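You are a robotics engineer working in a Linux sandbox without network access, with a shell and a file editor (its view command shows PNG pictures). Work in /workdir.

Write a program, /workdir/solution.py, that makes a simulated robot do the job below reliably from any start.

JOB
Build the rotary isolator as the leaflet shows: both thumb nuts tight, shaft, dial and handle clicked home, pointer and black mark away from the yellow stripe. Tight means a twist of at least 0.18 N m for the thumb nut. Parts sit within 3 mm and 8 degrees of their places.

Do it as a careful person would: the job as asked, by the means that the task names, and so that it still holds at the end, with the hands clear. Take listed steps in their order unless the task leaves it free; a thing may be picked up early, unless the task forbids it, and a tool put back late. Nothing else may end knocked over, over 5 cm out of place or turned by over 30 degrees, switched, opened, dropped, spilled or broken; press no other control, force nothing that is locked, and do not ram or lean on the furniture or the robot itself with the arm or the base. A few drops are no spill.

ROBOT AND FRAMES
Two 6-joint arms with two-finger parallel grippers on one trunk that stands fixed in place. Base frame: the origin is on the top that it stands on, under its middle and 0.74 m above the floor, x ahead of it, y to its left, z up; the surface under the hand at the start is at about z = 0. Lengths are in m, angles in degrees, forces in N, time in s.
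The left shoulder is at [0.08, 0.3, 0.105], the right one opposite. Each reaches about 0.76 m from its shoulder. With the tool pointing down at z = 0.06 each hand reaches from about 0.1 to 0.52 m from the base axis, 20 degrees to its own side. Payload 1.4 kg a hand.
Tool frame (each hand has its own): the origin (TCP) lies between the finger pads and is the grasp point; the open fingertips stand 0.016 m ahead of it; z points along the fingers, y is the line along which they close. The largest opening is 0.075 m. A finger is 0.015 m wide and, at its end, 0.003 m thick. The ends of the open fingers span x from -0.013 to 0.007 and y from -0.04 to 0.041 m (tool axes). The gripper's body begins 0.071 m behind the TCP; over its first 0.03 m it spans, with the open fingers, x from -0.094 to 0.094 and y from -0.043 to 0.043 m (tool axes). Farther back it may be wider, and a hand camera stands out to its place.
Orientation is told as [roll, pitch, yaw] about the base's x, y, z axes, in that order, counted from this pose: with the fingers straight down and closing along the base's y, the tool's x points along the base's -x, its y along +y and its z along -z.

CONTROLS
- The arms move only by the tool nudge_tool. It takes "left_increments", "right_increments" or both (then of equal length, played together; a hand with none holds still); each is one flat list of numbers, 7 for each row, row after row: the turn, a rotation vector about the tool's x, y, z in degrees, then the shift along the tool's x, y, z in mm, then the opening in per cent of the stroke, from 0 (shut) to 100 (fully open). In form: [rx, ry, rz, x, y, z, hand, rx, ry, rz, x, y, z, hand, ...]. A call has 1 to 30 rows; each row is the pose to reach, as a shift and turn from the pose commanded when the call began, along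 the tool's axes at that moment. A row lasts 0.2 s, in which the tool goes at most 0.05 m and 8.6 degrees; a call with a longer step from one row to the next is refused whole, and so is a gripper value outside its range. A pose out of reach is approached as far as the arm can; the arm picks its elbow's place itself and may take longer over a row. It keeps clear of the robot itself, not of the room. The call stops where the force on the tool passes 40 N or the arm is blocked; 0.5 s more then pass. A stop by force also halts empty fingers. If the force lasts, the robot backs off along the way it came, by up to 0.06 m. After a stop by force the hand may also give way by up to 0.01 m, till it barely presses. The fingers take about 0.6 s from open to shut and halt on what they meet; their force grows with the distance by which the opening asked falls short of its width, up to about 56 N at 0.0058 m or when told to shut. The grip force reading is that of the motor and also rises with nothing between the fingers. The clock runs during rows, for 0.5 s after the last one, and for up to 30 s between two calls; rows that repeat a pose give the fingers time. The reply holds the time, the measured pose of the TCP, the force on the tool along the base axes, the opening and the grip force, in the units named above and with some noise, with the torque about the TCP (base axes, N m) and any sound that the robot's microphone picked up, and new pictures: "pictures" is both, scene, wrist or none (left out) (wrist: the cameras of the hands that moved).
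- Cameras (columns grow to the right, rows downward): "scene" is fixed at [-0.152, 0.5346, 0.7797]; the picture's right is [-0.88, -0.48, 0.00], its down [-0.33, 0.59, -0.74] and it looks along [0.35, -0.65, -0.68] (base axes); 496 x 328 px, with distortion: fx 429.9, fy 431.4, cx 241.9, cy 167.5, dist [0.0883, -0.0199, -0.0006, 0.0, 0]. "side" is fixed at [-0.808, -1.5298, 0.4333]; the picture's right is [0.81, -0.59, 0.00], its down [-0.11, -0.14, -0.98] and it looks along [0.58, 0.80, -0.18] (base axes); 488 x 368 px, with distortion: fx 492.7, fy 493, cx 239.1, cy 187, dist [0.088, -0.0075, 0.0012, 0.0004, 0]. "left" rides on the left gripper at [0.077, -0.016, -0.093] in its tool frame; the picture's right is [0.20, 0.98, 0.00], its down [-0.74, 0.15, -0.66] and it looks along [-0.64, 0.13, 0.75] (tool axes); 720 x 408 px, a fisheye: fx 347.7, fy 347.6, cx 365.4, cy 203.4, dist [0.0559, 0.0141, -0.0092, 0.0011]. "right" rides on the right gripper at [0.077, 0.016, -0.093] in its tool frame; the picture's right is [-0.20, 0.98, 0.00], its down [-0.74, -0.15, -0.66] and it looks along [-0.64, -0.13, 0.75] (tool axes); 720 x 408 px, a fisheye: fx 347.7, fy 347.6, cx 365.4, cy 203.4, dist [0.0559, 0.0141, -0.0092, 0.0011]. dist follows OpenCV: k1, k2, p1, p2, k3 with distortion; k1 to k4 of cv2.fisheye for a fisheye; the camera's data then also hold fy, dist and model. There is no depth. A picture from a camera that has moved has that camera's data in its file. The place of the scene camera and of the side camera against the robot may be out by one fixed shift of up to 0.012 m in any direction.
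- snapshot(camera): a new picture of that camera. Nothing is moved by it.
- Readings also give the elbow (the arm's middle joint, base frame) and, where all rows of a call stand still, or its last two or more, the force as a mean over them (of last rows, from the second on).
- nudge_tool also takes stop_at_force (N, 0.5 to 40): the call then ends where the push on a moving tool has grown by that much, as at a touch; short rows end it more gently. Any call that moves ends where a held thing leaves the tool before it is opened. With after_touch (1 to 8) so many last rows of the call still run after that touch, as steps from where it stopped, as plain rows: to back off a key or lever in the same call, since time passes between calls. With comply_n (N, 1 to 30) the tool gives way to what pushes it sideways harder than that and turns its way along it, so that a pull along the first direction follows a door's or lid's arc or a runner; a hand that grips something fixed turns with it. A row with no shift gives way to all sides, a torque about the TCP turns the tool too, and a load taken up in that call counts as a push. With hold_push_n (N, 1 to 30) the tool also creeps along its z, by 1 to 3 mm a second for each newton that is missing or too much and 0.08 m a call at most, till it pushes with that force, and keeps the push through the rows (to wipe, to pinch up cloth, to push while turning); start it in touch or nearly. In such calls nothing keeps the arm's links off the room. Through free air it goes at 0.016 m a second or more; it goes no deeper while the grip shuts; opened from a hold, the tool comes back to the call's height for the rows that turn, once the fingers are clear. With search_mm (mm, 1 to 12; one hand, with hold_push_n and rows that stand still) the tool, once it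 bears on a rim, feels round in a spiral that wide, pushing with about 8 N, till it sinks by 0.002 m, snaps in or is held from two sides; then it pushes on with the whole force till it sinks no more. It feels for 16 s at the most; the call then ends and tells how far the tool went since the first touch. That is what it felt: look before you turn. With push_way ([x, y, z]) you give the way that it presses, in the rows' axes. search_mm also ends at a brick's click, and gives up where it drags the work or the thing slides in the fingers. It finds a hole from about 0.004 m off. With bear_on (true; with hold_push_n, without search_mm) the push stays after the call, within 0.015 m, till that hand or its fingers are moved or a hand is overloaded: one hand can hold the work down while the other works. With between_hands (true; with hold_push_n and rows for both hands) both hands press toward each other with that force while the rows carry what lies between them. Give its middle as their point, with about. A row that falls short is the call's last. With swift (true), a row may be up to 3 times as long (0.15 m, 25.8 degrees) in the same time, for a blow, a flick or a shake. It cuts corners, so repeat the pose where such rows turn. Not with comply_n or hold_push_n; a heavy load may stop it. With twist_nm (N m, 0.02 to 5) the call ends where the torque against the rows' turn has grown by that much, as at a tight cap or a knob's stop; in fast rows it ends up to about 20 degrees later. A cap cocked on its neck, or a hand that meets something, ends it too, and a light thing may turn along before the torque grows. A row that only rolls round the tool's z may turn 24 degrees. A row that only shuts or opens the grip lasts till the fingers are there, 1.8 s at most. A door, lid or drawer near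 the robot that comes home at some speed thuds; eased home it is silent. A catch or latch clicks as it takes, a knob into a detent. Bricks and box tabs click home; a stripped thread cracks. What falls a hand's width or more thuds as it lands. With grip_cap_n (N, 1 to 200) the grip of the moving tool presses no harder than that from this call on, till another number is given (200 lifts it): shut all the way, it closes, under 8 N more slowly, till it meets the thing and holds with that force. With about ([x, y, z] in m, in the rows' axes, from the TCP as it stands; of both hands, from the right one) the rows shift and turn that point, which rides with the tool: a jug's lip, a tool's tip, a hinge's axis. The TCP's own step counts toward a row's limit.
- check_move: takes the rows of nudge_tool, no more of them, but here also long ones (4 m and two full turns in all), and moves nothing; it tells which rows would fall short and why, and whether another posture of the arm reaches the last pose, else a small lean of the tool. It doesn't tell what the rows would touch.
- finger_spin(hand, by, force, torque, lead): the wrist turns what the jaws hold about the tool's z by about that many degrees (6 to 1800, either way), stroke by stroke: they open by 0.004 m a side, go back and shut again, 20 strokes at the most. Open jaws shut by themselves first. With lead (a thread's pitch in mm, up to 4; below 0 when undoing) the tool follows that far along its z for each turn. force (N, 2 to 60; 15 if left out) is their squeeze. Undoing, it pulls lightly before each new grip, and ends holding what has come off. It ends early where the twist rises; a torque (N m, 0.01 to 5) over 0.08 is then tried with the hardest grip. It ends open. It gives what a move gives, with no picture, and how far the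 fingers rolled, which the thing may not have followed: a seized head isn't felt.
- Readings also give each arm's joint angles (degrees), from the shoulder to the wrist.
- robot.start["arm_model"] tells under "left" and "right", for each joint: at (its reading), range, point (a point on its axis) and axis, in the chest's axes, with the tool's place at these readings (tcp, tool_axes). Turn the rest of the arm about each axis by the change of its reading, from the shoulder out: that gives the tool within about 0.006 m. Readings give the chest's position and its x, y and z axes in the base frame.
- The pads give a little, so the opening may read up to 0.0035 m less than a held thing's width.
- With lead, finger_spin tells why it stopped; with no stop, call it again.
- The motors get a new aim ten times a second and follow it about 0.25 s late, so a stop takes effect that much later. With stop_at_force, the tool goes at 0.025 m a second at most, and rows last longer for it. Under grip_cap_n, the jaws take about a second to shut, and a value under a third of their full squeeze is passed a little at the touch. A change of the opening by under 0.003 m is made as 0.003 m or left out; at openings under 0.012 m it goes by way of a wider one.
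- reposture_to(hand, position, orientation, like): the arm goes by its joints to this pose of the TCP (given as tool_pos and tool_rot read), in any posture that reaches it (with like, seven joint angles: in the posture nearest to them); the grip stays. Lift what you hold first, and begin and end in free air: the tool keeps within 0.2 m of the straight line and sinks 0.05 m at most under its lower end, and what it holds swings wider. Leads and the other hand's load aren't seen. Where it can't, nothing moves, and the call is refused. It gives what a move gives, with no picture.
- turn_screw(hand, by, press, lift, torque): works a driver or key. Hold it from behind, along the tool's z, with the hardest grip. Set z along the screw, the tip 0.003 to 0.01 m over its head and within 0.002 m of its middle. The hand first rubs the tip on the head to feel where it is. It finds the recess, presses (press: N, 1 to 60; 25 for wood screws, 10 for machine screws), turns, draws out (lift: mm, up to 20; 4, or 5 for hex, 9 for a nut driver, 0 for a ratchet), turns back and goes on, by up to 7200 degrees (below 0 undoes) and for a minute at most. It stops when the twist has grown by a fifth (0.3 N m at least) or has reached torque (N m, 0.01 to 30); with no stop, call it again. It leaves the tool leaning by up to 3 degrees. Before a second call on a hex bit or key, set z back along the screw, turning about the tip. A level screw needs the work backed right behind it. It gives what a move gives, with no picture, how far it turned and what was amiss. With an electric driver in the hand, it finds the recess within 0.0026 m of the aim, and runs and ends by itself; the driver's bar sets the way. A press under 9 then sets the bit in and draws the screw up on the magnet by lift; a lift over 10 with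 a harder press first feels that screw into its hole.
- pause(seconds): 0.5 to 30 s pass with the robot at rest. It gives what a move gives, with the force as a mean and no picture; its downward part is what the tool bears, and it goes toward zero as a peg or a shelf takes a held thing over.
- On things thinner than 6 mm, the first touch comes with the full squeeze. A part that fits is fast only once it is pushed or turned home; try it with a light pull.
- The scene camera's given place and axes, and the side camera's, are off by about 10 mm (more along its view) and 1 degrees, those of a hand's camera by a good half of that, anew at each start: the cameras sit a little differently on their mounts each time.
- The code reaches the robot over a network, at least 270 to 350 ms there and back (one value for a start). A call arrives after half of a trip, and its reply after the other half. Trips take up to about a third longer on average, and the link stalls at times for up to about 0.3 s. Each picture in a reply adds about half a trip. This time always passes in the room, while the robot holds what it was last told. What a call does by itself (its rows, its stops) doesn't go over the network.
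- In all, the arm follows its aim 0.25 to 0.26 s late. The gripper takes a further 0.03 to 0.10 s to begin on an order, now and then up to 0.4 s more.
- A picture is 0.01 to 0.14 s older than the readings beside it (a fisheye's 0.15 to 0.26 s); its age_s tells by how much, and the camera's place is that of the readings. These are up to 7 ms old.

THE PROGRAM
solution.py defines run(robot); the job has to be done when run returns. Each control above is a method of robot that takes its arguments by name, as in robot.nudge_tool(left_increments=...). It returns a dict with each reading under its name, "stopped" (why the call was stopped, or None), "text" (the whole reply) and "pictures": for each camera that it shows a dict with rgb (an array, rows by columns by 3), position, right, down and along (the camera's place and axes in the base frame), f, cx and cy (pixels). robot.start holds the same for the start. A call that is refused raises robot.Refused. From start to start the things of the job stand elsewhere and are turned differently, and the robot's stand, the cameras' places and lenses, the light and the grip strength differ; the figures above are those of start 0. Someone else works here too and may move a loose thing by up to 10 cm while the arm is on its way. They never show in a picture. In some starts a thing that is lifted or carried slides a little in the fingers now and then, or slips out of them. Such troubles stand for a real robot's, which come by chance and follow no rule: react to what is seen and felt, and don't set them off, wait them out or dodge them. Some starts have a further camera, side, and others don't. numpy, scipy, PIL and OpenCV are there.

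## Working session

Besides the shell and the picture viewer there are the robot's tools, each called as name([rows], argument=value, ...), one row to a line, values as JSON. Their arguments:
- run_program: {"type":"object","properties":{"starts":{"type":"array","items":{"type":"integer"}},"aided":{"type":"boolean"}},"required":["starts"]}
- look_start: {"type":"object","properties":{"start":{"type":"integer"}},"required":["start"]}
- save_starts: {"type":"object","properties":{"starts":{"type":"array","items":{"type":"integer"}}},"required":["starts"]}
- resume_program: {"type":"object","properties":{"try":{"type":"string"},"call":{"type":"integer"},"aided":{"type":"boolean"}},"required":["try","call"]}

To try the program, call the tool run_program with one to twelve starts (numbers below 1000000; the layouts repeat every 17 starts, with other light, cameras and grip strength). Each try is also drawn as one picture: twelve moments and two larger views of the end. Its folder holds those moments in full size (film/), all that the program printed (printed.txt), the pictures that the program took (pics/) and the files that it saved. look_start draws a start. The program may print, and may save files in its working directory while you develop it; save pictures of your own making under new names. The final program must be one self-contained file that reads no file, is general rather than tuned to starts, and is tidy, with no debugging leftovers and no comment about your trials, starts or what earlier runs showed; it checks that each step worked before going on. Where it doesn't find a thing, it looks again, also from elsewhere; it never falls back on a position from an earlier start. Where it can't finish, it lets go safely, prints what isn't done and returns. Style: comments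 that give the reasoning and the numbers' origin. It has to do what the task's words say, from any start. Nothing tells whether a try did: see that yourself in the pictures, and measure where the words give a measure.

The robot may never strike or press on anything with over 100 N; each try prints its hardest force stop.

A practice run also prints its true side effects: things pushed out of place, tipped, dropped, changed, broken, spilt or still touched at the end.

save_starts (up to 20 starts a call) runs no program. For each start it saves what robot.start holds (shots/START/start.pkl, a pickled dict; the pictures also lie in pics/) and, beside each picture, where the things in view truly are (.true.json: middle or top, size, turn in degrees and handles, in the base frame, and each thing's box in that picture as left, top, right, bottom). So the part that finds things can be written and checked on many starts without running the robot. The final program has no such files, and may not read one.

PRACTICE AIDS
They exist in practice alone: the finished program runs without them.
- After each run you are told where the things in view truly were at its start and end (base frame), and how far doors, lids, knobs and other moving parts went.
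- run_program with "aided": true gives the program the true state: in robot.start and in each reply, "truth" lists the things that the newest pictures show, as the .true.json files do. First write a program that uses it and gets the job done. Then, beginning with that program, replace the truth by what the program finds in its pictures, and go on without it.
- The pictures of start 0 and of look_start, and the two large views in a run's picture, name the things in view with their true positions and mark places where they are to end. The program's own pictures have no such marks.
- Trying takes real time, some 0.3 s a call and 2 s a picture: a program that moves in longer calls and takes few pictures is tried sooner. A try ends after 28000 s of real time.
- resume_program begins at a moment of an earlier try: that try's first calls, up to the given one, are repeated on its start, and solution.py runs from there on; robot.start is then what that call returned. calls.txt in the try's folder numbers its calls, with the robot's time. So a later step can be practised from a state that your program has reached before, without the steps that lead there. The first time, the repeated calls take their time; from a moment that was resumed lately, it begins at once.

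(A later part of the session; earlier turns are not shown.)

```bash
cd /workdir/dev/src; cat g_hands.py
```

```text
# --------------------------------------------------------------------------- picking and placing

PAD_POINTS = np.array([(x, 0, z) for x in np.linspace(-7, 6.5, 10) for z in np.linspace(-8, TIP_Z + 0.5, 25)])
SPARE = 16.0                                    # how much wider than a part the fingers come down
LET_GO = 4.5                                    # and how much wider they leave it


class Grip:
    """A way to hold a part: `held` is the tool's pose in the part's frame.  The camera's side of
    the hand faces `heading`, and the hand leans to that side by `lean`.  The pads cover the part
    from height `low` to `high`, with the middle of what they cover at `x`.  The hand comes to
    the pose `tool`; if that is `askew` or `aside`, the closing fingers turn and push the part."""

    def __init__(self, x, heading, lean, width, low, high, cost, askew=0, aside=0):
        turned = pose((np.pi, 0, 0)) @ pose((0, -lean * DEG, 0))
        pad = place(turned, PAD_POINTS)
        lift = low - pad[:, 2].min()
        middle = pad[pad[:, 2] + lift < high, 0].mean()
        self.held = shift(x, yaw=heading * DEG) @ shift(-middle, 0, lift) @ turned
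        self.tool = shift(x, yaw=(heading + askew) * DEG) @ shift(-middle, aside, lift) @ turned
        self.width, self.low, self.rough = width, low, bool(askew or aside)
        self.opening = STROKE if self.rough else min(width + SPARE, STROKE)
        self.cost = cost + abs(lean) / 25 + abs(askew) / 20 + abs(aside) / 4
        self.key = (x, heading, lean, askew, aside)


def grips(headings, width, low, high, x=0.0, cost=0.0, leans=(0, 10, 20, 30, 45, -10, -20, -30), askew=(0,), aside=(0,)):
    return [Grip(x, heading, lean, width, low, high, cost, *more)
            for heading, lean, *more in itertools.product(headings, leans, askew, aside)]


# A deck is taken by an end block, since its floor is thin, and best with its length toward the
# camera.  The fingertips stay 3.5 mm or more over whatever the part rests on.  The steep leans
# are for parts that lie very near a shoulder or very far from it.
DECK_GRIPS = [g for s in (1, -1) for g in grips([90 + 90 * s], 56, 5, 16, 37 * s)
              + grips([90 - 90 * s], 56, 5, 16, 37 * s, cost=3)]
GRIPS = {
    "shaft": grips((0, 90, 180, 270), 7.6, 32, 94, leans=(0, 10, 20, 30, -10, -20)),
    "brown deck": DECK_GRIPS, "black deck": DECK_GRIPS, "grey deck": DECK_GRIPS,
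    "end plate": grips((0, 180), 56, 3.5, 13) + [g for x in (-15, 15) for g in grips((0, 180), 56, 3.5, 13, x, 1.5)],
    "cam": grips((90, 270), 19, 3.5, 11) + grips((0, 180), 26, 3.5, 11, cost=0.5),
    "bridge": grips((90, 270), 36, 3.6, 8.9) + grips((90, 270), 36, 3.6, 8.9, leans=(25, 35, 40))
    + grips((0, 180), 8.9, 3.5, 8.9),
    "nut": grips(range(0, 360, 30), 25.2, 3.8, 13, leans=(0, 15, 30, 45, -15, -30)),
    "dial": grips((0, 90, 180, 270), 56, 13, 24),
    "handle": grips((90, 270), 12, 15, 29) + grips((45, 90, 135, 225, 270, 315), 38, 3.5, 12, cost=2)
    + grips((0, 180), 38, 3.5, 12, cost=1),
}


def rough_grips(kind):
    """Further grips that do for bringing a part out of a corner."""
    def ways(headings, width, low, high, xs=(0,), askew=(0,), aside=(0,)):
        return [g for x in xs for g in grips(headings, width, low, high, x, 2, (-35, -25, 0, 25, 42), askew, aside)]

    if kind == "shaft":
        found = ways((0, 90, 180, 270), 7.6, 32, 94, askew=(-30, -15, 15, 30))
    elif kind == "cam":
        found = [g for h in range(0, 360, 20) for g in ways([h], norm(np.array([26 * np.cos(h * DEG), 19 * np.sin(h * DEG)])),
                                                            3.5, 11, aside=(-14, 0, 14))]
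    elif kind == "bridge":
        found = ways((0, 180), 8.9, 3.5, 8.9, (-11, 0, 11), range(-60, 61, 20), (-12, 0, 12)) + ways((90, 270), 36, 3.6, 8.9)
    elif kind == "nut":
        found = ways(range(0, 360, 30), 25.2, 3.8, 13, aside=(-14, 0, 14))
    elif kind == "handle":
        found = ways(range(0, 360, 20), 38, 3.5, 12, aside=(-11, 0, 11))
    elif kind == "dial":
        found = ways((0, 90, 180, 270), 56, 13, 24, (-15, 0, 15), (-15, 0, 15))
    else:
        found = ways((0, 180), 56, *((3.5, 5) if kind == "end plate" else (5, 16)), (-39, 39), (-15, 0, 15))
    return [g for g in found if hand_distance(place(invert(g.tool), SHAPES[kind].hull_points), g.opening).min() > 2.5]


class Handler(Mover):
    """Takes parts from the table and sets them down."""

    def descents(self, arm, tools, rise, opening, needed, ignore=(), load=None, upright=False):
        """Cost of coming from `rise` away onto each of the tool poses, along the fingers or else
        `upright`, with at least the `needed` gap to the things; infinite where that can't be done."""
        cost = np.zeros(len(tools))
        rise, opening = np.broadcast_arrays(rise, opening, cost)[:2]
        if len(tools) > LOT:
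            return in_lots(lambda i: self.descents(arm, tools[i], rise[i], opening[i], needed, ignore, load, upright),
                           np.arange(len(tools)))
        q, back = arm.solve(tools)[0], rise[:, None] * (UP if upright else -tools[:, :3, 2])
        for share in (0, 1, 0.15, 0.4, 0.7):
            for width in np.unique(opening[np.isfinite(cost)]):
                i = np.flatnonzero(np.isfinite(cost) & (opening == width))
                at = pose(at=share * back[i]) @ tools[i]
                there, reached = arm.solve(at, q[i])
                # Leave the joints some play, for a closer look will shift the pose a little.
                play = np.minimum(there - arm.low, arm.high - there).min(1) / DEG
                cost[i[~reached | (play < 1)]] = np.inf
                keep = np.isfinite(cost[i])
                if keep.any():
                    i, at, there, play = i[keep], at[keep], there[keep], play[keep]
                    room = self.room_gap(arm, there, width, load, parked=True)
                    near = self.things_gap(at, width, ignore, load) - needed
                    floor = place(at, BODY_POINTS)[..., 2].min(1) - 8
                    worst = np.minimum(np.minimum(room, near), floor)
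                    cost[i] += np.where(worst < 0, np.inf, 0.6 / (1 + np.abs(worst) / 2) + 0.6 / play
                                        + 1 / (1 + (room / 6) ** 2))
        return cost

    @staticmethod
    def rise_for(thing, grip):
        return thing.shape.top - grip.low + 22

    def grip_costs(self, arm, thing, places, choice, loaded=False):
        """Cost of each grip (columns) on the thing if it stood at each of the places (rows)."""
        tools = (places[:, None] @ np.array([g.held if loaded else g.tool for g in choice])).reshape(-1, 4, 4)
        rise, opening, own = np.tile([(self.rise_for(thing, g), g.opening, g.cost) for g in choice], (len(places), 1)).T
        return (self.descents(arm, tools, rise, opening, 3.0, [thing]) + own).reshape(len(places), -1)

    def best_grips(self, arm, thing, choice, added=0.0, count=1):
        """The cheapest grips on a thing where it lies that the robot's own check passes, each
        with its cost.  Grips that have failed on this thing cost more."""
        costs = self.grip_costs(arm, thing, thing.world[None], choice)[0] + added
        costs += [2.5 * thing.tried.count((arm.side, g.key)) for g in choice]
        ranked = [(costs[i], choice[i]) for i in np.argsort(costs)[:60] if costs[i] < np.inf]
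        return list(itertools.islice(((cost, g) for cost, g in ranked if all(
            self.accepts(arm, thing.world @ g.tool @ shift(z=-back)) for back in (0, self.rise_for(thing, g)))), count))

    def travel(self, arm, goal, **options):
        """Go by a free route to a pose of the tool, and take a picture there."""
        self.rest(self.other(arm))
        q, reached = arm.solve(goal)
        corners = self.route(arm, q) if reached else None
        if corners is None:
            raise Trouble(f"the {arm.side} arm finds no free way")
        return self.follow_route(arm, corners, look=True, **options)

    def slide(self, arm, goal, step=8.0, **options):
        """Go straight to a pose of the tool, by `step` a row."""
        path = arm.line(goal, step)
        if path is None:
            raise Trouble(f"the {arm.side} arm is at the end of its reach")
        return self.step(arm, path, **options)

    def settle(self, arm, goal, points, within, tries=4):
        """Work off what friction leaves of a move, till these points of the tool's frame are
        sideways within so many millimetres of where they are at the goal."""
        for attempt in range(tries + 1):
            off = norm((place(arm.tool, points) - place(goal, points)) * [1, 1, 0.4]).max()
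            self.log("settle", None, None, off, untwist(invert(goal) @ arm.tool) * [1, 1, 1, 57, 57, 57])
            if off < within or attempt == tries:
                return off
            self.step(arm, arm.between(arm.q, arm.eased(arm.solve(goal, arm.q)[0]), pace=0.2), still=1)

    def lose(self, thing):
        """Note that a thing is not where it was thought to be."""
        for arm in self.arms:
            if arm.held is thing:
                arm.held, thing.pose = None, thing.world
        thing.last, thing.parent, thing.pose = thing.pose[:3, 3], None, None

    def confirm(self, arm, picture, thing):
        """Make sure of a loose thing in a picture from just above it."""
        if not self.refind(arm, picture, thing, (6, 6, 0), (0, 0, 10)):
            self.lose(thing)
            raise Trouble(f"the {thing.kind} is no longer where it was seen")

    def pick(self, arm, thing, grip):
        """Take a part from the table, coming and going along the fingers."""
        rise, planned = self.rise_for(thing, grip), thing.world
        tips = np.array([[0, s * grip.width / 2, TIP_Z] for s in (1, -1)])

        def goal(back=0.0):
            return thing.world @ grip.tool @ shift(z=-back)

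        thing.tried.append((arm.side, grip.key))
        self.confirm(arm, self.travel(arm, goal(rise), opening=grip.opening), thing)
        change = untwist(invert(planned) @ thing.world)
        if norm(change[:3]) > 8 or norm(change[3:]) > 8 * DEG:
            raise Trouble(f"the {thing.kind} lies otherwise than it was thought to")
        # Half way down the picture is sharper, and the fingers still stand over the part.
        self.slide(arm, goal(rise - 16), still=1)
        self.settle(arm, goal(rise - 16), tips, 1.5, tries=1)
        self.confirm(arm, self.look(arm), thing)
        self.slide(arm, goal(1.0), step=6.0, still=1)
        self.settle(arm, goal(), tips, 0.7, tries=3)
        self.step(arm, arm.q[None], still=5, opening=0.0)
        self.log("shut", None, None, arm.opening, arm.reply[f"{arm.side}_grip_force"])
        if not grip.width - 4.5 < arm.opening < grip.width + 2.5:
            self.step(arm, arm.q[None], still=4, opening=grip.opening)
            self.slide(arm, goal(rise))
            raise Trouble(f"the fingers did not close on the {thing.kind} as they should")
        # The closing fingers centre the part and turn it square to them.
        off = untwist(invert(arm.tool) @ thing.world @ grip.tool)
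        self.put(thing, arm, twist(off * [1, 0, 1, 0, 1, 0]) @ invert(grip.held), (0.7, 0.4, 0.7), (0.7, 1.0, 1.5))
        if grip.rough:
            self.belief.loosen(thing, "pose", np.diag(spreads((3, 3, 0), (0, 0, 12)) ** 2))
        arm.held, arm.width, thing.tried = thing, arm.opening, []
        self.check_load(arm, self.slide(arm, arm.tool @ shift(z=-max(rise - 10, 26)), look=True))

    def check_load(self, arm, picture):
        """Make sure that a part is still in the fingers, where it may slide and swivel."""
        thing = arm.held
        if arm.opening < arm.width - 3:
            self.lose(thing)
            raise Trouble(f"the {thing.kind} slipped out of the fingers")
        if thing not in self.fits:
            self.belief.loosen(thing, "pose", upright_spread(thing.pose, (3, 0.4, 3), (1.5, 8, 3)))
            self.follow(arm, picture, thing)
        self.log("held", None, None, untwist(thing.pose) * [1, 1, 1, 57.3, 57.3, 57.3])
        if thing not in self.fits:
            raise Trouble(f"the {thing.kind} can't be made out in the fingers")

    def let_go(self, arm, away, parent, at, mm, degrees):
        """Open a little, note where the part stays, and go straight away; returns a picture."""
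        thing, arm.held = arm.held, None
        self.put(thing, parent, at, mm, degrees)
        self.step(arm, arm.q[None], still=3, opening=arm.width + 1.5 + LET_GO)
        return self.slide(arm, pose(at=away) @ arm.tool, look=True)

    def sink(self, arm, goal, step):
        """Lower a part straight to a pose of the tool, or till it bears on something.  Friction
        may leave the arm short with no force on it; it is then aimed lower."""
        path = arm.line(goal, step)
        if path is None:
            raise Trouble(f"the {arm.side} arm is at the end of its reach")
        for lower in (1.5, 3, 4.5, None):
            ran = arm.play(path, still=1, pressing=True, stop_at_force=14)
            self.log("sink", None, None, arm.tool[:3, 3] - goal[:3, 3], arm.force, str(arm.reply["stopped"])[:20])
            if not (ran and lower) or arm.force[2] > 5 or arm.tool[2, 3] < goal[2, 3] + 1:
                return
            path = arm.solve(shift(z=-lower) @ goal, arm.q)[0][None]

    def set_down(self, arm, at):
        thing = arm.held

        def goal(back):
            return at @ invert(thing.pose) @ shift(z=-back)

        self.check_load(arm, self.travel(arm, goal(24)))
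        self.slide(arm, goal(5), step=5.0, still=1)
        self.settle(arm, goal(5), place(thing.pose, thing.shape.corners), 1.5, tries=2)
        self.sink(arm, goal(-1), 1.5)
        stands, away = shift(*thing.world[:2, 3], yaw=yaw_of(thing.world)), -(thing.shape.top + 20) * arm.tool[:3, 2]
        self.confirm(arm, self.let_go(arm, away, None, stands, (2, 2, 0.15), (0.1, 0.1, 3)), thing)

    def free_places(self, thing, count=500):
        """Poses on the bare table with room for the fingers round the thing."""
        cells = CHART[self.table]
        reach = np.min([norm(cells - a.shoulder) for a in self.arms], axis=0)
        cells = cells[(reach < 480) & (reach > 170) & (norm(cells) > 160)]
        places = pose(np.outer(self.random.uniform(-np.pi, np.pi, count), UP), self.random.choice(cells, count))
        corners = place(places, thing.shape.ring)
        room = np.minimum(FIXTURES.distance(corners + UP).min(1),
                          -(corners[..., :2] @ self.fences[:, :2].T + self.fences[:, 2]).max((1, 2)))
        if self.leaflet is not None:
            room = np.minimum(room, LEAFLET.distance(place(invert(self.leaflet), corners + UP)).min(1))
        for other in self.found():
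            if other is not thing:
                room = np.minimum(room, self.part_gap(invert(other.world) @ places, thing.shape, other.shape))
        return places[room > 22]

    def move_over(self, thing, taker, wanted):
        """Bring a part to a place where the taker gets it by one of the `wanted` grips (with
        their costs), or failing that nearer to the base."""
        places = self.free_places(thing)
        after = 50 + norm(places[:, :3, 3] - self.base.world[:3, 3]) / 10
        after = np.minimum(after, (self.grip_costs(taker, thing, places, list(wanted)) + list(wanted.values())).min(1))
        after += norm(places[:, :3, 3] - thing.world[:3, 3]) / 400
        places, after = places[np.argsort(after)], np.sort(after)
        if thing.parent is None:
            options = []
            for choice in (GRIPS[thing.kind], rough_grips(thing.kind)):
                if min((o[0] for o in options), default=np.inf) > 6:
                    options += [(cost, arm, g) for arm in self.arms for cost, g in self.best_grips(arm, thing, choice, count=5)]
        else:
            grip = Grip(0, 0, 0, thing.parent.width + 1.5, 0, 99, 0)
            grip.held = invert(thing.pose)
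            options = [(0.0, thing.parent, grip)]
        best = (np.inf,)
        for cost, arm, grip in sorted(options, key=lambda o: o[0]):
            if len(places) and cost + after[0] < best[0]:
                total = cost + after + self.grip_costs(arm, thing, places, [grip], loaded=True)[:, 0]
                if total.min() < best[0]:
                    best = total.min(), arm, grip, places[total.argmin()]
        if best[0] == np.inf:
            raise Trouble(f"no hand can get at the {thing.kind}")
        _, arm, grip, at = best
        self.log("move", None, None, thing.kind, arm.side, grip.key, best[0], at[:2, 3], yaw_of(at) / DEG)
        if arm.held is not thing:
            self.pick(arm, thing, grip)
        self.set_down(arm, at)
```

```bash
cd /workdir/dev/src; cat h_job.py i_nuts.py j_run.py
```

```text
# --------------------------------------------------------------------------- the job

SHAFT_FOOT, SHAFT_TOP, PLATE_TOP, DIAL_FOOT = 10.0, 104.0, 69.0, 70.5
PITCH, THREAD_START = 1.0, 7.0                  # an M6 nut slides on till it is 7 mm over the plate


class Step:
    """One part to fit: its seat on the base, and the heights of its foot, falling, at which it
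    meets something that it has to pass over or go into."""

    def __init__(self, kind, x, y, z, entries):
        self.kind, self.seat, self.entries, self.thing = kind, shift(x, y, z), [e - z for e in entries], None


def leaflet_steps():
    steps = [Step("shaft", 0, 0, SHAFT_FOOT, [BLOCK_TOP])]
    for level, colour in enumerate(("brown", "black", "grey")):
        z = BLOCK_TOP + level * DECK_HEIGHT
        steps += [Step(f"{colour} deck", 0, 0, z, [SHAFT_TOP, STUD_TOP]),
                  Step("cam", 0, 0, z + DECK_FLOOR, [SHAFT_TOP]),
                  Step("bridge", 0, SLOT_Y, z + DECK_FLOOR, [z + DECK_FLOOR + 3])]
    return steps + [Step("end plate", 0, 0, BLOCK_TOP + 3 * DECK_HEIGHT, [SHAFT_TOP, STUD_TOP]),
                    *[Step("nut", x, 0, PLATE_TOP + THREAD_START, [STUD_TOP]) for x in (-STUD_X, STUD_X)],
                    Step("dial", 0, 0, DIAL_FOOT, [SHAFT_TOP]),
                    Step("handle", 0, 0, DIAL_FOOT + 24, [SHAFT_TOP])]


class Builder(Handler):
    """Fetches the parts and fits them onto the base."""

    def __init__(self, robot):
        super().__init__(robot)
        self.steps = leaflet_steps()

    def rise_over(self, step):
        """Height over its seat from which a part comes straight down."""
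        top = STUD_TOP if step.kind in ("shaft", "bridge", "nut") else SHAFT_TOP
        return top + 12 - step.seat[2, 3]

    def fitting_costs(self, step, tools, widths, needed=0.8):
        """Cost of fitting the part with the tool at each of these poses in its frame, and the
        seat for each: the cheapest of the turns at which the part is the same."""
        period = PERIOD.get(step.kind, 2 * np.pi)
        seats = step.seat @ pose(np.outer(np.arange(0, 2 * np.pi - 0.01, period), UP))
        goals = (self.base.world @ seats[:, None] @ tools).reshape(-1, 4, 4)
        openings = np.tile(np.asarray(widths) + LET_GO, len(seats))
        loose = [t for t in self.found() if t.kind == step.kind and t.parent is None]
        costs = self.descents(self.fitter, goals, self.rise_over(step), openings, needed, loose, upright=True).reshape(len(seats), -1)
        return costs.min(0), seats[costs.argmin(0)]

    @property
    def fitter(self):
        return min(self.arms, key=lambda arm: norm(arm.shoulder - self.base.middle))

    def wanted_grips(self, step):
        """The grips with which the part can be fitted, with their costs."""
        choice = GRIPS[step.kind]
        costs = self.fitting_costs(step, np.array([g.tool for g in choice]), [g.width for g in choice])[0]
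        if not np.isfinite(costs).any():
            raise Trouble(f"the hand can't bring the {step.kind} to its place")
        return {g: c for g, c in zip(choice, costs) if c < np.inf}

    def loose_part(self, kind):
        """A part of this kind that is not built in yet; it is searched for if need be."""
        def candidates():
            return [t for t in self.found() if t.kind == kind and t.parent is not self.base]

        if not candidates():
            self.look_for(candidates, next(t.last for t in self.missing() if t.kind == kind))
        if not candidates():
            raise Trouble(f"the {kind} is nowhere to be seen")
        return min(candidates(), key=lambda t: (t.parent is None, norm(t.middle - self.arms[0].shoulder)))

    def take_stock(self):
        """Look for loose things that are no longer where they were: they may now be in the way."""
        self.drop_doubtful()
        for thing in self.missing():
            if thing.pose is None and not thing.sought:
                thing.sought = True
                self.look_for(lambda: thing.pose is not None, thing.last)
        if self.base.pose is None:
            raise Trouble("the base is nowhere to be seen")

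    def fetch(self, step):
        """Get the part into the fitting hand in such a way that it can be fitted; returns the seat."""
        arm = self.fitter
        for _ in range(6):
            thing, wanted = self.loose_part(step.kind), self.wanted_grips(step)
            if thing.parent is arm:
                cost, seat = self.fitting_costs(step, invert(thing.pose)[None], [arm.width + 1.5], needed=-0.7)
                if cost[0] < np.inf:
                    return seat[0]
            elif thing.parent is None:
                best = self.best_grips(arm, thing, list(wanted), list(wanted.values()))
                self.log("fetch", None, None, step.kind, *[(g.key, round(c, 1)) for c, g in best])
                if best:
                    self.pick(arm, thing, best[0][1])
                    continue
            self.move_over(thing, arm, wanted)
        raise Trouble(f"no fit grip on the {step.kind} was got")

    def over(self, arm, seat, height):
        """Pose of the tool with its part this high over the seat."""
        return self.base.world @ shift(z=height) @ seat @ invert(arm.held.pose)

    def offset(self, thing, seat):
        """How far a part is from its seat, as a twist."""
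        return untwist(invert(self.base.world @ seat) @ thing.world)

    def sees_base(self, arm, picture):
        return any(t.parent is self.base for t in self.fits) or self.refind(arm, picture, self.base, (4, 4, 0), (0, 0, 4))

    def find_base(self, arm, picture):
        if not self.sees_base(arm, picture):
            raise Trouble("the base can't be made out")

    def bring_over(self, arm, step, seat):
        """Carry the part over its seat, making sure of it and of the base.  A wide part hides
        the base, so that is first looked at from beside, best on the camera's side of the hand."""
        rise, side = self.rise_over(step), np.sign(arm.mount[1, 3])
        for aside in (-55, 80, -90) if "deck" in step.kind or step.kind == "end plate" else (0, -45, 45):
            goal = self.over(arm, seat, rise) @ shift(y=aside * side)
            q, reached = arm.solve(goal)
            if reached and self.gap(arm, q[None])[0] > 3:
                picture = self.travel(arm, goal)
                self.check_load(arm, picture)
                if self.sees_base(arm, picture):
                    return self.slide(arm, self.over(arm, seat, rise), step=15.0, still=1)
        raise Trouble("the base can't be made out")

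    def close_in(self, arm, seat, height):
        """Come down to this height over the seat and look.  The last corrections are made on the
        way down, so that the joints that carry the descent keep to one side of their friction."""
        thing = arm.held
        foot = place(thing.pose, thing.shape.corners[thing.shape.corners[:, 2] == 0])
        self.slide(arm, self.over(arm, seat, height + 7), step=8.0, still=1)
        self.settle(arm, self.over(arm, seat, height + 5), foot, 1.0, tries=1)
        self.check_load(arm, self.look(arm))
        for above in (3.5, 2, 1, 0.3, 0):
            if self.settle(arm, self.over(arm, seat, height + above), foot, 0.5, tries=1) < 0.6 and above < 3:
                break

    def feel_in(self, arm, force=4.0, reach=3.0):
        """Let the robot feel round for the way in; it then pushes on as far as the part goes."""
        lower = arm.chain(arm.solve(shift(z=-10) @ arm.tool, arm.q)[0])[0]
        way = (invert(arm.read) @ lower)[:3, 3]
        arm.play(arm.q[None], still=1, hold_push_n=force, search_mm=reach, push_way=(way / norm(way)).round(4).tolist())
        self.log("feel", None, None, arm.force, arm.reply["text"])

    def lower(self, arm, step, seat):
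        """Thread the part over or into what it meets, down to its seat."""
        thing = arm.held

        def height():
            self.log("at", None, None, self.offset(thing, seat) * [1, 1, 1, 57.3, 57.3, 57.3])
            return self.offset(thing, seat)[2]

        for entry in step.entries:
            if height() > entry + 1:
                self.close_in(arm, seat, entry + 1.5)
                self.sink(arm, self.over(arm, seat, max(entry - 3.5, -0.5)), 1.3)
            if height() > entry - 1.7:
                self.feel_in(arm)
                self.check_load(arm, self.look(arm))
            if height() > entry - 1.7:
                raise Trouble(f"the {step.kind} does not go on")
        if height() > 7:
            self.sink(arm, self.over(arm, seat, 4), 3.0)
        self.sink(arm, self.over(arm, seat, -0.5), 1.3)
        height()

    def press_home(self, arm):
        """Press harder and harder till the part snaps in; the arm gives about 1 mm for 3 N."""
        start = arm.tool
        for depth in (4, 7, 9, 11, 13, 15):
            ran = arm.play(arm.solve(shift(z=-depth) @ start, arm.q)[0][None], still=1, pressing=True)
            self.log("press", None, None, depth, arm.tool[:3, 3] - start[:3, 3], arm.force, arm.reply["text"])
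            if "snap" in arm.heard or not ran or arm.force[2] > 32:
                break
        arm.play(arm.q[None], still=1)
        if "snap" not in arm.heard:
            raise Trouble(f"the {arm.held.kind} does not click home")

    def fit(self, arm, step, seat):
        thing = arm.held
        self.bring_over(arm, step, seat)
        arm.heard = ""
        self.lower(arm, step, seat)
        if step.kind in ("shaft", "dial", "handle"):
            self.press_home(arm)
        clear = self.over(arm, seat, self.rise_over(step))
        step.thing = thing
        self.let_go(arm, 22 * UP, self.base, seat, (0.6, 0.6, 1.0), (1, 1, 2))
        self.slide(arm, clear, step=12.0, look=True)
        self.log("fitted", None, None, thing in self.fits, self.offset(thing, seat) * [1, 1, 1, 57.3, 57.3, 57.3])


# --------------------------------------------------------------------------- thumb nuts

SPIN_GRIP = Grip(0, 0, 0, 25.2, 7, 13, 0)
SPIN_OPENING = 38.0
# The twist rises by about 0.01 N m a degree once a nut is down.  0.18 is asked for, and the
# fingers slip at about 0.43, so the last twist aims between the two.
SNUG_NM, TIGHT_NM = 0.14, 0.27


class Tightener(Builder):
    """Runs the thumb nuts down.  The robot's own finger_spin goes by the readings, and as the
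    last joint's axis lies 43 mm beside the fingers, these then truly stray by some 4 mm in a
    quarter turn.  So the strokes are made here, with the arm's errors taken out."""

    def spin_poses(self, nut, yaws, lower=0.0):
        yaws = np.atleast_1d(yaws)
        at = pose(np.outer(yaws, UP), nut.pose[:3, 3] - np.outer(lower + 0 * yaws, UP))
        return self.base.world @ at @ SPIN_GRIP.held

    def free_stroke(self, arm, nut):
        """First and last turn of the longest clockwise stroke in which the fingers' wedges pass
        the shaft, even with the nut right down."""
        yaws = -np.arange(0, 720, 5) * DEG
        tools = self.spin_poses(nut, yaws, nut.pose[2, 3] - PLATE_TOP)
        free = np.isfinite(self.descents(arm, tools, 36, SPIN_OPENING, 1.2, [nut], upright=True))
        free[1:] &= norm(np.diff(arm.solve(tools)[0], axis=0)) < 20 * DEG
        runs = [list(run) for ok, run in itertools.groupby(range(len(yaws)), free.__getitem__) if ok]
        run = max(runs, key=len, default=[])
        if len(run) < 10:
            raise Trouble("the hand has no room to turn the nut")
        spare = max(len(run) - 41, 2) // 2
        return yaws[run[spare]], yaws[run[-1 - spare]]

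    def turned_since(self, arm, yaw):
        """How far the hand has turned clockwise from this turn; a stroke is under 270 degrees."""
        now = yaw_of(invert(self.base.world) @ arm.tool @ invert(SPIN_GRIP.held))
        return wrap(yaw - now - np.pi * 0.75) + np.pi * 0.75

    def come_round(self, arm, nut, yaw):
        """Bring the open fingers down round the nut, correcting just before their tips pass its top."""
        tips = np.array([[0, s * SPIN_OPENING / 2, TIP_Z] for s in (1, -1)])
        self.find_base(arm, self.travel(arm, self.spin_poses(nut, yaw, -30)[0], opening=SPIN_OPENING))
        self.slide(arm, self.spin_poses(nut, yaw, -13)[0], still=1)
        self.settle(arm, self.spin_poses(nut, yaw, -11)[0], tips, 1.2, tries=2)
        self.slide(arm, self.spin_poses(nut, yaw)[0], step=3.0, still=1, stop_at_force=14)

    def stroke(self, arm, nut, first, last, step, press, twist_nm):
        """Grip the nut and turn it, bearing down by `press` millimetres (3 N each) so that the
        thread takes and the loose base keeps still.  Returns whether the twist was reached."""
        start = self.spin_poses(nut, first)[0]
        if norm(start[:3, 3] - arm.tool[:3, 3]) > 7:
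            raise Trouble("the fingers are not round the nut")
        self.step(arm, arm.between(arm.q, arm.eased(arm.solve(start, arm.q)[0])), still=1, opening=0.0)
        if abs(arm.opening - SPIN_GRIP.width + 0.7) > 2.6:
            raise Trouble("the fingers did not close on the nut")
        yaws = np.linspace(first, last, int((first - last) / step) + 2)[1:]
        path = arm.solve(self.spin_poses(nut, yaws, press + (first - yaws) * PITCH / (2 * np.pi)))[0]
        ran = arm.play(path, still=1, pressing=True, swift=True, twist_nm=twist_nm)
        turned = self.turned_since(arm, first)
        self.log("stroke", None, None, turned / DEG, step / DEG, arm.opening, arm.force, np.array(arm.reply[arm.side + "_moment"]), str(arm.reply["stopped"])[28:50])
        height = max(nut.pose[2, 3] - turned * PITCH / (2 * np.pi), PLATE_TOP)
        self.put(nut, self.base, shift(*nut.pose[:2, 3], height, yaw_of(nut.pose) - turned), (0.1, 0.1, 0.4), (0.3, 0.3, 8))
        if not ran and "torque" not in arm.reply["stopped"]:
            raise Trouble(f"the {arm.side} arm was stopped: {arm.reply['stopped']}")
        return not ran

    def swing_back(self, arm, nut, first):
        """Open, go back to a stroke's first turn, and see where the base has been pushed to."""
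        turned = self.turned_since(arm, first)
        yaws = np.linspace(first - turned, first, int(abs(turned) / (19 * DEG)) + 2)[1:]
        self.belief.loosen(self.base, "pose", np.diag(spreads((1.5, 1.5, 0), (0, 0, 1.5)) ** 2))
        path = np.vstack([arm.q, arm.q, arm.solve(self.spin_poses(nut, yaws))[0]])
        self.find_base(arm, self.step(arm, path, look=True, opening=SPIN_OPENING, at_row=1, swift=True))
        self.log("back", None, None, nut in self.fits, nut.pose[:3, 3], untwist(invert(self.spin_poses(nut, first)[0]) @ arm.tool)[:3],
                 self.base.pose[:2, 3], yaw_of(self.base.pose) / DEG)

    def tighten(self, arm, nut):
        """Run a nut down, swiftly but for its last turn, and then twist it tight slowly."""
        first, last = self.free_stroke(arm, nut)
        self.log("free", None, None, first / DEG, (first - last) / DEG)
        self.come_round(arm, nut, first)
        snug = False
        for _ in range(int(1.5 * THREAD_START / PITCH * 2 * np.pi / (first - last)) + 3):
            near = nut.pose[2, 3] < PLATE_TOP + 1.2 * PITCH
            if not snug:
                snug = self.stroke(arm, nut, first, last, (10 if near else 21) * DEG, 3, SNUG_NM)
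            elif self.stroke(arm, nut, first, max(last, first - 60 * DEG), 2.5 * DEG, 5, TIGHT_NM):
                break
            else:
                snug = False
            self.swing_back(arm, nut, first)
        else:
            raise Trouble("the nut does not get tight")
        self.step(arm, arm.q[None], still=2, opening=SPIN_OPENING)
        self.belief.loosen(nut, "pose", np.diag(spreads((0, 0, 1), 0) ** 2))
        self.slide(arm, shift(z=30) @ arm.tool, look=True)
        self.log("tight", None, None, nut in self.fits, nut.pose[:3, 3])
        if nut.pose[2, 3] > PLATE_TOP + 2.5:
            raise Trouble("the nut is tight before it is down")
        self.put(nut, self.base, shift(*nut.pose[:2, 3], PLATE_TOP, yaw_of(nut.pose)), 0.2, (0.3, 0.3, 5))


# --------------------------------------------------------------------------- the run

class Job(Tightener):
    """Takes the leaflet's steps in order and tries a step anew after a mishap."""

    ATTEMPTS = 6

    def retreat(self, arm):
        """Let go of whatever is fixed, and rise straight till the hand and its load are clear."""
        if arm.held is None and arm.command == 0:
            arm.play(arm.q[None], still=3, opening=arm.opening + 10)
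        if arm.held is not None and arm.opening < arm.width - 3:
            self.lose(arm.held)
        tools = pose(at=np.outer(np.arange(0, 140, 10), UP)) @ arm.tool
        gaps = self.things_gap(tools, arm.opening, (), arm.held and (arm.held.shape, arm.held.pose))
        for tool in tools[np.argmax(gaps >= min(8, gaps.max())):0:-1]:
            path = arm.line(tool, 6.0)
            if path is not None and self.room_gap(arm, path, arm.opening).min() > -3:
                arm.play(path, still=1)
                break

    def carry_out(self, step):
        for attempt in range(self.ATTEMPTS):
            try:
                self.log("STEP", None, None, step.kind, attempt)
                if attempt:
                    for arm in self.arms:
                        self.retreat(arm)
                if step.thing is None:
                    self.take_stock()
                    self.fit(self.fitter, step, self.fetch(step))
                if step.kind == "nut":
                    self.tighten(self.fitter, step.thing)
                return
            except (Trouble, self.robot.Refused) as trouble:
                print(f"{step.kind}: {trouble}"[:160])
                self.log("TROUBLE", None, None, str(trouble))
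        raise Trouble(f"the {step.kind} could not be fitted")

    def wind_up(self):
        """Put down whatever is still held, and take the hands away."""
        for arm in self.arms:
            try:
                self.retreat(arm)
                if arm.held is not None:
                    self.move_over(arm.held, arm, {GRIPS[arm.held.kind][0]: 0.0})
                self.rest(arm)
            except (Trouble, self.robot.Refused) as trouble:
                print(f"The {arm.side} hand is not put away: {trouble}")


def run(robot):
    job = Job(robot)
    to_do = list(job.steps)
    try:
        job.explore()
        while to_do:
            job.carry_out(to_do[0])
            to_do.pop(0)
    except (Trouble, robot.Refused) as trouble:
        print(f"Stopped, because {trouble}. Not done: {', '.join(step.kind for step in to_do)}.")
    job.wind_up()
    if not to_do:
        print("The isolator is built.")
```

```bash
cd /workdir/dev; cat rec.py ed.py lg.sh lg2.sh lim8.py fake.py snap.py t23.py; ls /workdir/runs | tail -30
```

```text
import cv2, pickle, time, numpy as np, sol
class Rec:
    """records every call"""
    def __init__(s, r): s.r = r; s.start = r.start; s.Refused = r.Refused; s.base_calls = 0; s.log = [('start', {}, r.start)]
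    def __getattr__(s, n):
        def f(**kw):
            t = time.time(); o = getattr(s.r, n)(**kw); s.log.append((n, kw, {**o, 'pictures': None, 'wall': (t, time.time())}))
            h = [l for l in o['text'].split('\n') if l.startswith(('heard', 'stopped'))]
            if h: say('CALL', s.base_calls + len(s.log) - 1, o.get('clock'), ' | '.join(h)[:140])
            return o
        return f
    def save(s): pickle.dump(s.log, open('log.pkl', 'wb'))
OUT = [None]
def say(*a):
    if OUT[0] is None: OUT[0] = open('dev.txt', 'w')
    print(*a, file=OUT[0], flush=True)
def brief(t): return ' | '.join(l for l in t.split('\n') if not l.startswith(('left_', 'right_', 'chest', 'clock', 'right joints', 'left joints')))
def log(self, what, side, fit, *a, **k):
    f = lambda v: brief(v) if isinstance(v, str) else np.round(v, 2) if not isinstance(v, (bool, tuple)) else v
    if fit is None: say(what, side or '', *[f(v) for v in a]); return
    say(f'  {what:14s} {side[0]} m={fit.merit:.2f} e={fit.edge_merit:.2f} b={fit.body_merit:.2f} k={fit.mark_merit:.2f}',
        (f'n={len(fit.sight.edges)} r={np.linalg.norm(fit.view[:3,3]):.0f}' if fit.merit else ''), *[f(v) for v in a], *[f(v) for v in k.values()])
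sol.World.log = log
import os, sys, traceback
np.set_printoptions(linewidth=200, suppress=True, precision=2)
def checkpoint(job, name):
    R = job.robot; job.robot = None
    for a in job.arms: a.robot = None
    fits, job.fits = job.fits, {}
    n = getattr(R, 'base_calls', 0) + len(R.log) - 1
    g, job.glimpses = job.glimpses, []; pickle.dump((n, job), open(f'ck_{name}.pkl', 'wb')); job.glimpses = g; say('CHECKPOINT', name, n)
    job.robot, job.fits = R, fits
    for a in job.arms: a.robot = R
def restore(R, path):
    n, job = pickle.load(open(path, 'rb')); job.robot = R
    if R is not None: R.base_calls = n
    for t in job.things: t.__dict__.setdefault('tried', []); t.__dict__.setdefault('sought', False)
    for a in job.arms: a.robot = R; a.heard = ''
    return job
# ---- state snapshots at each picture
SNAPS = []
ARM_KEYS = 'q errors rest mount opening width q_looked finger_fits'.split()
def state(job):
    ref = lambda p: None if p is None else ('arm', job.arms.index(p)) if p in job.arms else ('thing', job.things.index(p))
    return dict(things=[(t.pose, ref(t.parent), t.seen, t.misses) for t in job.things], cov=job.belief.covariance.astype(np.float64), leaflet=job.leaflet,
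                arms=[({k: getattr(a, k) for k in ARM_KEYS}, ref(a.held)) for a in job.arms])
def set_state(job, s):
    deref = lambda r: None if r is None else (job.arms if r[0] == 'arm' else job.things)[r[1]]
    for t, (p, r, seen, misses) in zip(job.things, s['things']): t.pose, t.parent, t.seen, t.misses, t.shape = p, deref(r), seen, misses, sol.SHAPES[t.kind]
    for a, (d, h) in zip(job.arms, s['arms']): a.__dict__.update(d); a.held = deref(h)
    job.belief.covariance, job.leaflet = s['cov'].copy(), s['leaflet']
def record_snaps():
    take_in = sol.World.take_in
    def f(self, arm, data):
        before = state(self); say(f'PIC {len(SNAPS)} call {self.robot.base_calls + len(self.robot.log) - 1}'); out = take_in(self, arm, data)
        d = dict(data); d['rgb'] = cv2.imencode('.png', data['rgb'])[1]
        with open('snaps.pkl', 'ab') as f: pickle.dump((self.arms.index(arm), d, before, state(self)), f)
        SNAPS.append(0); return out
    sol.World.take_in = f
def sub(f,pairs):
    s=open('/workdir/dev/src/'+f).read()
    for a,b in pairs:
        assert s.count(a)==1,(f,a,s.count(a))
        s=s.replace(a,b)
    open('/workdir/dev/src/'+f,'w').write(s)
def cut(f,a,b,new):
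    s=open('/workdir/dev/src/'+f).read(); i=s.index(a); j=s.index(b,i) if b else len(s)
    open('/workdir/dev/src/'+f,'w').write(s[:i]+new+s[j:])
#!/bin/bash
# the dev log without the lines about things lying about
grep -vE "^  [a-z ]+ [rl] m=|^PIC|^check|^settle|${2:-^zzz}" /workdir/runs/$1/dev.txt | uniq | cut -c1-150 | tail -${3:-90}
#!/bin/bash
# lg2.sh RUN "from-regex" kinds-regex [lines]: the log from a line on, with the fits of these kinds only
grep -n -m1 -A3000 "$2" /workdir/runs/$1/dev.txt | sed -E 's/^[0-9]+[-:]//' | awk -v k="^  (new )?($3) " '/^check/ {next} /^  / && $0 !~ k {next} {print}' | uniq | cut -c1-${5:-140} | head -${4:-50}
import pickle, itertools, replay
from sol import *
class R: start = pickle.load(open('/workdir/runs/031_start32/limits.pkl', 'rb'))[0]
arms = [Arm(R, 'right'), Arm(R, 'left')]
def seg(p, a, b):
    u = (b - a)[:, None]; p = p - a[:, None]; return norm(p - u * np.clip((p * u).sum(-1, keepdims=True) / ((u * u).sum(-1, keepdims=True) + 1e-9), 0, 1))
def model(arm, q, o):
    tool, piv, ax = arm.chain(q); o = np.broadcast_to(o, len(q))
    H = np.array([[*arm.mount[:3, 3], 22], [-11, 0, -80, 43], [-67, 0, -83, 44]]); F = np.array([[-5, -2, -3, 15], [-10, -4, -57, 32], [-75, 20, -62, 11.]])
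    pts = [np.broadcast_to(H[:, :3], (len(o), 3, 3))] + [(F[:, :3] + o[:, None, None] * [0, .5, 0]) * [1, s, 1] for s in (1, -1)]
    P = np.einsum('nij,nkj->nki', tool[:, :3, :3], np.concatenate(pts, 1)) + tool[:, None, :3, 3]; r = np.r_[H[:, 3], F[:, 3], F[:, 3]]
    fw = (piv[:, 1] - piv[:, 0]) * [1, 1, 0]; fw /= norm(fw)[:, None]; c = arm.shoulder + fw * 44 + UP * 97
    e = np.abs(P - arm.shoulder + 100 * UP) - [7, 72, 146]; box = norm(np.maximum(e, 0)) + np.minimum(e.max(-1), 0) - 33
    return (np.stack([norm(P - c[:, None]) - 25, seg(P, piv[:, 1], piv[:, 2]) - 42, box], 1) - r).min((1, 2))
if __name__ == '__main__':
  for s in range(17):
    for kinds, p, yaw in replay.true_things(s):
        arm = arms[int(p[1] > 0)]; kind = kinds[0]; d = p - arm.shoulder[:2]
        if kind == 'base' or np.hypot(max(abs(d[0]) - 36, 0), max(abs(d[1]) - 100, 0)) > 50: continue
        at = shift(*p, yaw=yaw); shape = SHAPES[kind]; res = []
        G = GRIPS[kind] + rough_grips(kind)
        for name, tools, os in (('now', np.array([g.tool for g in G]), np.array([g.opening for g in G])),):
            q, ok = arm.solve(at @ tools); q2, ok2 = arm.solve(at @ tools @ shift(z=-25)); g = np.where(ok & ok2, np.minimum(model(arm, q, os), model(arm, q2, os)), -99); res.append(f'{name} {g.max():.0f}')
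        if shape.radius < 35:
          for rolls in ((0,), (-25, -15, 15, 25)):
            T, O, K = [], [], []
            for h, lean, roll, x in itertools.product(range(0, 360, 15), (-35, -25, -15, 0, 20, 40), rolls, (0, 6)):
                w = np.ptp(shape.corners[:, :2] @ [-np.sin(h * DEG), np.cos(h * DEG)])
                T.append(shift(z=5, yaw=h * DEG) @ shift(x) @ pose((roll * DEG, 0, 0)) @ shift(z=-5) @ Grip(0, 0, lean, 0, 3.5, 9, 0).held); O.append(w + 10); K.append((h, lean, roll, x))
            T, O = at @ np.array(T), np.array(O); q, ok = arm.solve(T); q2, ok2 = arm.solve(T @ shift(z=-25))
            g = np.where(ok & ok2, np.minimum(model(arm, q, O), model(arm, q2, O)), -99); res.append(f'| {g.max():.0f} {K[g.argmax()]} o={O[g.argmax()]:.0f}')
        print(s, kind, p.round(), round(yaw / DEG), *res)
"""a kinematic stand-in for the robot with perfect sight, to test the planning from a checkpoint"""
import sys, time, pickle, traceback, rec, sol
from sol import *
class Fake:
    class Refused(Exception): pass
    def __init__(s, job): s.job = job; s.cmd = {}; s.calls = 0; s.pics = 0; s.rows = 0; s.log = []; s.base_calls = 0
    def check_move(s, **k): return {'text': 'every row is in reach'}
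    def reply(s, a, T, q, width):
        p = a.side + '_'; j = np.zeros(7); j[JOINTS] = q / DEG
        return {p + 'tool_pos': T[:3, 3] / 1000, p + 'tool_rot': Rotation.from_matrix(T[:3, :3] @ FINGERS_DOWN).as_euler('xyz', degrees=True), p + 'joint angles': j,
                p + 'width': width / 1000, p + 'contact_force': [0, 0, 0], p + 'grip_force': 0, p + 'moment': [0, 0, 0], 'stopped': None, 'text': 'heard: snap', 'pictures': {a.side: None}}
    def nudge_tool(s, **k):
        a = s.job.arms['left_increments' in k]; r = np.array(k[a.side + '_increments']).reshape(-1, 7); s.calls += 1; s.rows += len(r); s.pics += 'pictures' in k
        assert len(r) <= 30
        d = np.diff(np.vstack([np.zeros(7), r]), axis=0)
        assert k.get("swift") and norm(d[:, :3]).max() < 25 or norm(d[:, 3:6]).max() <= 50 and np.where(norm(d[:, :2]) + norm(d[:, 3:5]) < 1e-2, norm(d[:, :3]) / 24, norm(d[:, :3]) / 8.6).max() <= 1, d
        C = s.cmd.get(a.side, a.read); q = a.q
        for x in r: T = C @ pose(x[:3] * DEG, x[3:6]); q, m = a.descend_on(T, q, 6)
        s.cmd[a.side] = T; w = r[-1, 6] * 0.75
        if w == 0:
            if a.held: w = a.width
            else:
                tool = a.tool_at(q); t = min(s.job.found()[1:], key=lambda t: t.shape.distance(place(invert(t.world) @ tool, np.array([[0, 0, 14.]])))[0])
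                w = min(GRIPS[t.kind] + rough_grips(t.kind), key=lambda g: norm(untwist(invert(t.world @ g.tool) @ tool) * [1, 1, 1, 50, 50, 50])).width - 1.5
        out = s.reply(a, T, q, w)
        if 'twist_nm' in k and min(t.pose[2, 3] for t in s.job.things if t.kind == 'nut' and t.parent is s.job.base and norm(t.middle - a.tool[:3, 3]) < 30) < PLATE_TOP + 0.01: out['stopped'] = 'torque'
        return out
def take_in(self, arm, data): self.fits = {t: None for t in self.found()}
def fake(path):
    job = rec.restore(None, path); job.__class__ = Job; R = Fake(job); job.robot = R
    for a in job.arms: a.robot = R
    for new, old in zip(leaflet_steps(), job.steps): old.__dict__.update({k: v for k, v in new.__dict__.items() if k != 'thing'})
    for t in job.things: t.shape = SHAPES[t.kind]
    World.take_in = take_in; World.search = World.glimpse = lambda *a, **k: None
    return job, R
if __name__ == '__main__':
  for path in sys.argv[1:]:
    job, R = fake('/workdir/runs/' + path); rec.OUT[0] = open('/tmp/fake.txt', 'w'); t0 = time.time(); out = []
    for step in job.steps[job.done:]:
        c = R.calls
        try: job.carry_out(step); out.append(f'{step.kind[:5]}:{R.calls - c}')
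        except Trouble as e: out.append(f'{step.kind} TROUBLE {e}'); break
    job.wind_up(); import resource
    print(resource.getrusage(0).ru_maxrss >> 10, 'MB', path, ' '.join(out), f'| {R.calls} calls {R.pics} pics {R.rows} rows {time.time() - t0:.0f} s')
"""snap.py RUN i,j,.. [crop x0,y0,x1,y1 (upright)] [scale] [n = no overlay]: pictures with the filter's outlines"""
import sys, pickle, glob, rec, mont, sol
from sol import *
_c = {}
def snaps(run):
    if run not in _c:
        _c.clear(); out = []; f = open(f'/workdir/runs/{run}/snaps.pkl', 'rb')
        while True:
            try: out.append(pickle.load(f))
            except EOFError: break
        _c[run] = out[0] if isinstance(out[0], list) else out
    return _c[run]
_job = []
def load(run, i, after=True):
    if not _job: _job.append(rec.restore(None, '/workdir/runs/011_start2/ck_1.pkl'))
    job = _job[0]; k, data, b, a = snaps(run)[i]
    if data['rgb'].ndim < 3: data = {**data, 'rgb': cv2.imdecode(data['rgb'], 1)}
    rec.set_state(job, a if after else b); arm = job.arms[k]; arm.lens = Lens(data)
    return job, arm, data
def overlay(job, arm, data, crop, s, draw=True):
    x0, y0, x1, y1 = crop; im = cv2.resize(data['rgb'][::-1, ::-1][y0:y1, x0:x1], None, fx=s, fy=s, interpolation=cv2.INTER_CUBIC)
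    class P: lens = arm.lens
    for t in job.found() if draw else []:
        view = job.expect(arm, t)[0]
        if view[2, 3] < 0: continue
        sight = Sight(P, t.shape, view, job.cover(arm, t), most=5000)
        if len(sight.edges):
            for u, v in ((arm.lens.size - 1 - sight.outline(view)[1] - [x0, y0] + .5) * s - .5):
                cv2.circle(im, (int(u * 8), int(v * 8)), 7, (255, 0, 255) if t.parent is arm else (0, 255, 255) if t.parent else (255, 255, 0), -1, cv2.LINE_AA, 3)
    return im
if __name__ == '__main__':
    a = sys.argv; crop = tuple(map(int, a[3].split(','))) if len(a) > 3 else (0, 0, 720, 408); s = float(a[4]) if len(a) > 4 else 1
    ims = [overlay(*load(a[1], int(i)), crop, s, len(a) < 6) for i in a[2].split(',')]
    mont.grid(ims, max(1, min(len(ims), 1500 // ims[0].shape[1]))); print(len(snaps(a[1])))
import pickle, sys, rec, numpy as np
L = pickle.load(open(f'/workdir/runs/{sys.argv[1]}/log.pkl','rb'))
a,b = int(sys.argv[2]), int(sys.argv[3])
for i,(n,k,o) in enumerate(L):
    if a<=i<b:
        inc = np.array(k.get('right_increments', k.get('left_increments', [0]*7))).reshape(-1,7)
        print(i, n, len(inc), inc[-1].round(1), {x:v for x,v in k.items() if 'incr' not in x}, o.get('clock'), np.round(o.get('right_joint angles',0),1), np.round(np.array(o.get('right_tool_pos',0))*1000,1), o.get('right_width'), o.get('right_contact_force'), rec.brief(o['text'])[:230])
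025_start15
026_start2
027_start17
027_start18
027_start20
027_start21
027_start22
027_start23
027_start24
027_start25
027_start26
027_start27
027_start28
028_start30
028_start31
028_start32
028_start33
028_start34
028_start35
028_start36
028_start37
028_start38
028_start39
028_start40
028_start46
029_start15
029_start2
030_start32
031_start32
fake2
```

```bash
cd /workdir/dev; grep -nE "^STEP|TROUBLE|^move|^fetch|^shut|^CALL|CHECKPOINT" /workdir/runs/028_start46/dev.txt | cut -c1-170 | head -70; echo ======; grep -nE "^STEP|TROUBLE|^move|^fetch|^shut|^CALL|CHECKPOINT" /workdir/runs/028_start35/dev.txt | cut -c1-170 | head -70
```

```text
213:CHECKPOINT e 25
214:STEP  shaft 0
217:fetch  shaft ((0.0, 90, 0, 0, 0), np.float64(1.4))
243:shut  6.9 58.2
297:CALL 51 151.8 heard: snap
317:CHECKPOINT 1 55
318:STEP  brown deck 0
320:CALL 58 168.4 stopped in row 21 (left hand): the arm was blocked; the commanded pose is now the measured one
321:TROUBLE  the left arm was stopped: stopped in row 21 (left hand): the arm was blocked; the commanded pose is now the measured one
322:STEP  brown deck 1
325:fetch  brown deck ((37, 180, 0, 0, 0), np.float64(1.7))
349:shut  55.6 58.2
449:CHECKPOINT 2 99
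450:STEP  cam 0
453:fetch  cam ((0.0, 90, 0, 0, 0), np.float64(2.1))
475:shut  17.4 58.0
556:CHECKPOINT 3 131
557:STEP  bridge 0
560:fetch  bridge ((0.0, 90, 30, 0, 0), np.float64(2.8))
590:shut  34.7 57.9
670:CHECKPOINT 4 159
671:STEP  black deck 0
672:fetch  black deck ((-37, 0, 10, 0, 0), np.float64(1.9))
684:shut  55.4 57.4
759:CHECKPOINT 5 197
760:STEP  cam 0
761:fetch  cam ((0.0, 270, 0, 0, 0), np.float64(1.7))
775:shut  17.4 57.5
853:CHECKPOINT 6 226
854:STEP  bridge 0
857:fetch  bridge ((0.0, 90, 10, 0, 0), np.float64(1.9))
878:shut  34.7 58.4
950:CHECKPOINT 7 251
951:STEP  grey deck 0
963:fetch  grey deck
983:move  grey deck left (-39, 180, -25, -15, 0) 11.18 [-122.  110.] -136.52
993:shut  57.5 57.6
1006:fetch  grey deck ((37, 180, 0, 0, 0), np.float64(1.2))
1007:TROUBLE  the right arm finds no free way
1008:STEP  grey deck 1
1012:fetch  grey deck ((37, 180, 0, 0, 0), np.float64(3.7))
1013:TROUBLE  the right arm finds no free way
1014:STEP  grey deck 2
1022:fetch  grey deck ((37, 180, 0, 0, 0), np.float64(6.2))
1023:TROUBLE  the right arm finds no free way
1024:STEP  grey deck 3
1032:fetch  grey deck ((37, 180, 0, 0, 0), np.float64(8.7))
1033:TROUBLE  the right arm finds no free way
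1034:STEP  grey deck 4
1042:fetch  grey deck ((37, 180, 0, 0, 0), np.float64(11.2))
1043:TROUBLE  the right arm finds no free way
1044:STEP  grey deck 5
1052:fetch  grey deck ((37, 180, 0, 0, 0), np.float64(13.7))
1053:TROUBLE  the right arm finds no free way
======
274:CHECKPOINT e 32
275:STEP  shaft 0
278:fetch  shaft ((0.0, 270, 0, 0, 0), np.float64(1.2))
307:shut  7.0 50.0
355:CALL 57 172.5 heard: snap
377:CHECKPOINT 1 61
378:STEP  brown deck 0
412:fetch  brown deck ((37, 0, 0, 0, 0), np.float64(5.3))
425:shut  55.8 49.9
485:CALL 96 254.7 stopped in row 2 (right hand): it sank and bears again, or is held from two sides; the commanded pose is now the measured one
520:CHECKPOINT 2 102
521:STEP  cam 0
522:fetch  cam ((0.0, 90, 0, 0, 0), np.float64(1.6))
539:shut  17.5 49.6
611:CHECKPOINT 3 130
612:STEP  bridge 0
630:fetch  bridge
643:move  bridge right (0.0, 0, 0, 0, 0) 3.51 [ 160. -118.] -156.05
663:shut  7.8 49.6
700:fetch  bridge
703:move  bridge right (0.0, 0, 0, 0, 0) 3.4 [ 277. -382.] -154.64
719:shut  7.8 49.7
749:fetch  bridge ((0.0, 90, 30, 0, 0), np.float64(2.6))
764:shut  34.7 49.8
832:CHECKPOINT 4 194
833:STEP  black deck 0
853:fetch  black deck ((37, 180, 10, 0, 0), np.float64(3.1))
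879:shut  0.0 34.5
880:TROUBLE  the fingers did not close on the black deck as they should
881:STEP  black deck 1
903:fetch  black deck ((37, 180, 0, 0, 0), np.float64(4.1))
928:shut  0.0 38.8
929:TROUBLE  the fingers did not close on the black deck as they should
930:STEP  black deck 2
951:fetch  black deck
978:move  black deck right (39, 180, 0, 15, 0) 9.15 [ -95. -220.] 40.19
979:TROUBLE  the right arm finds no free way
980:STEP  black deck 3
986:fetch  black deck
1013:move  black deck right (39, 180, 0, 15, 0) 11.46 [ -59. -175.] 173.0
1014:TROUBLE  the right arm finds no free way
1015:STEP  black deck 4
1021:fetch  black deck
1048:move  black deck right (39, 180, -35, -15, 0) 13.99 [ 199. -472.] -143.63
1063:shut  0.0 38.3
1064:TROUBLE  the fingers did not close on the black deck as they should
1065:STEP  black deck 5
1071:fetch  black deck
1097:move  black deck right (39, 180, 0, 15, 0) 14.05 [-122. -175.] 126.73
1120:shut  57.7 50.2
1138:fetch  black deck ((37, 180, 0, 0, 0), np.float64(0.9))
1149:shut  55.4 49.6
1154:TROUBLE  the right arm finds no free way
1155:move  black deck right (0, 0, 0, 0, 0) 0.83 [-104. -169.] 117.74
```

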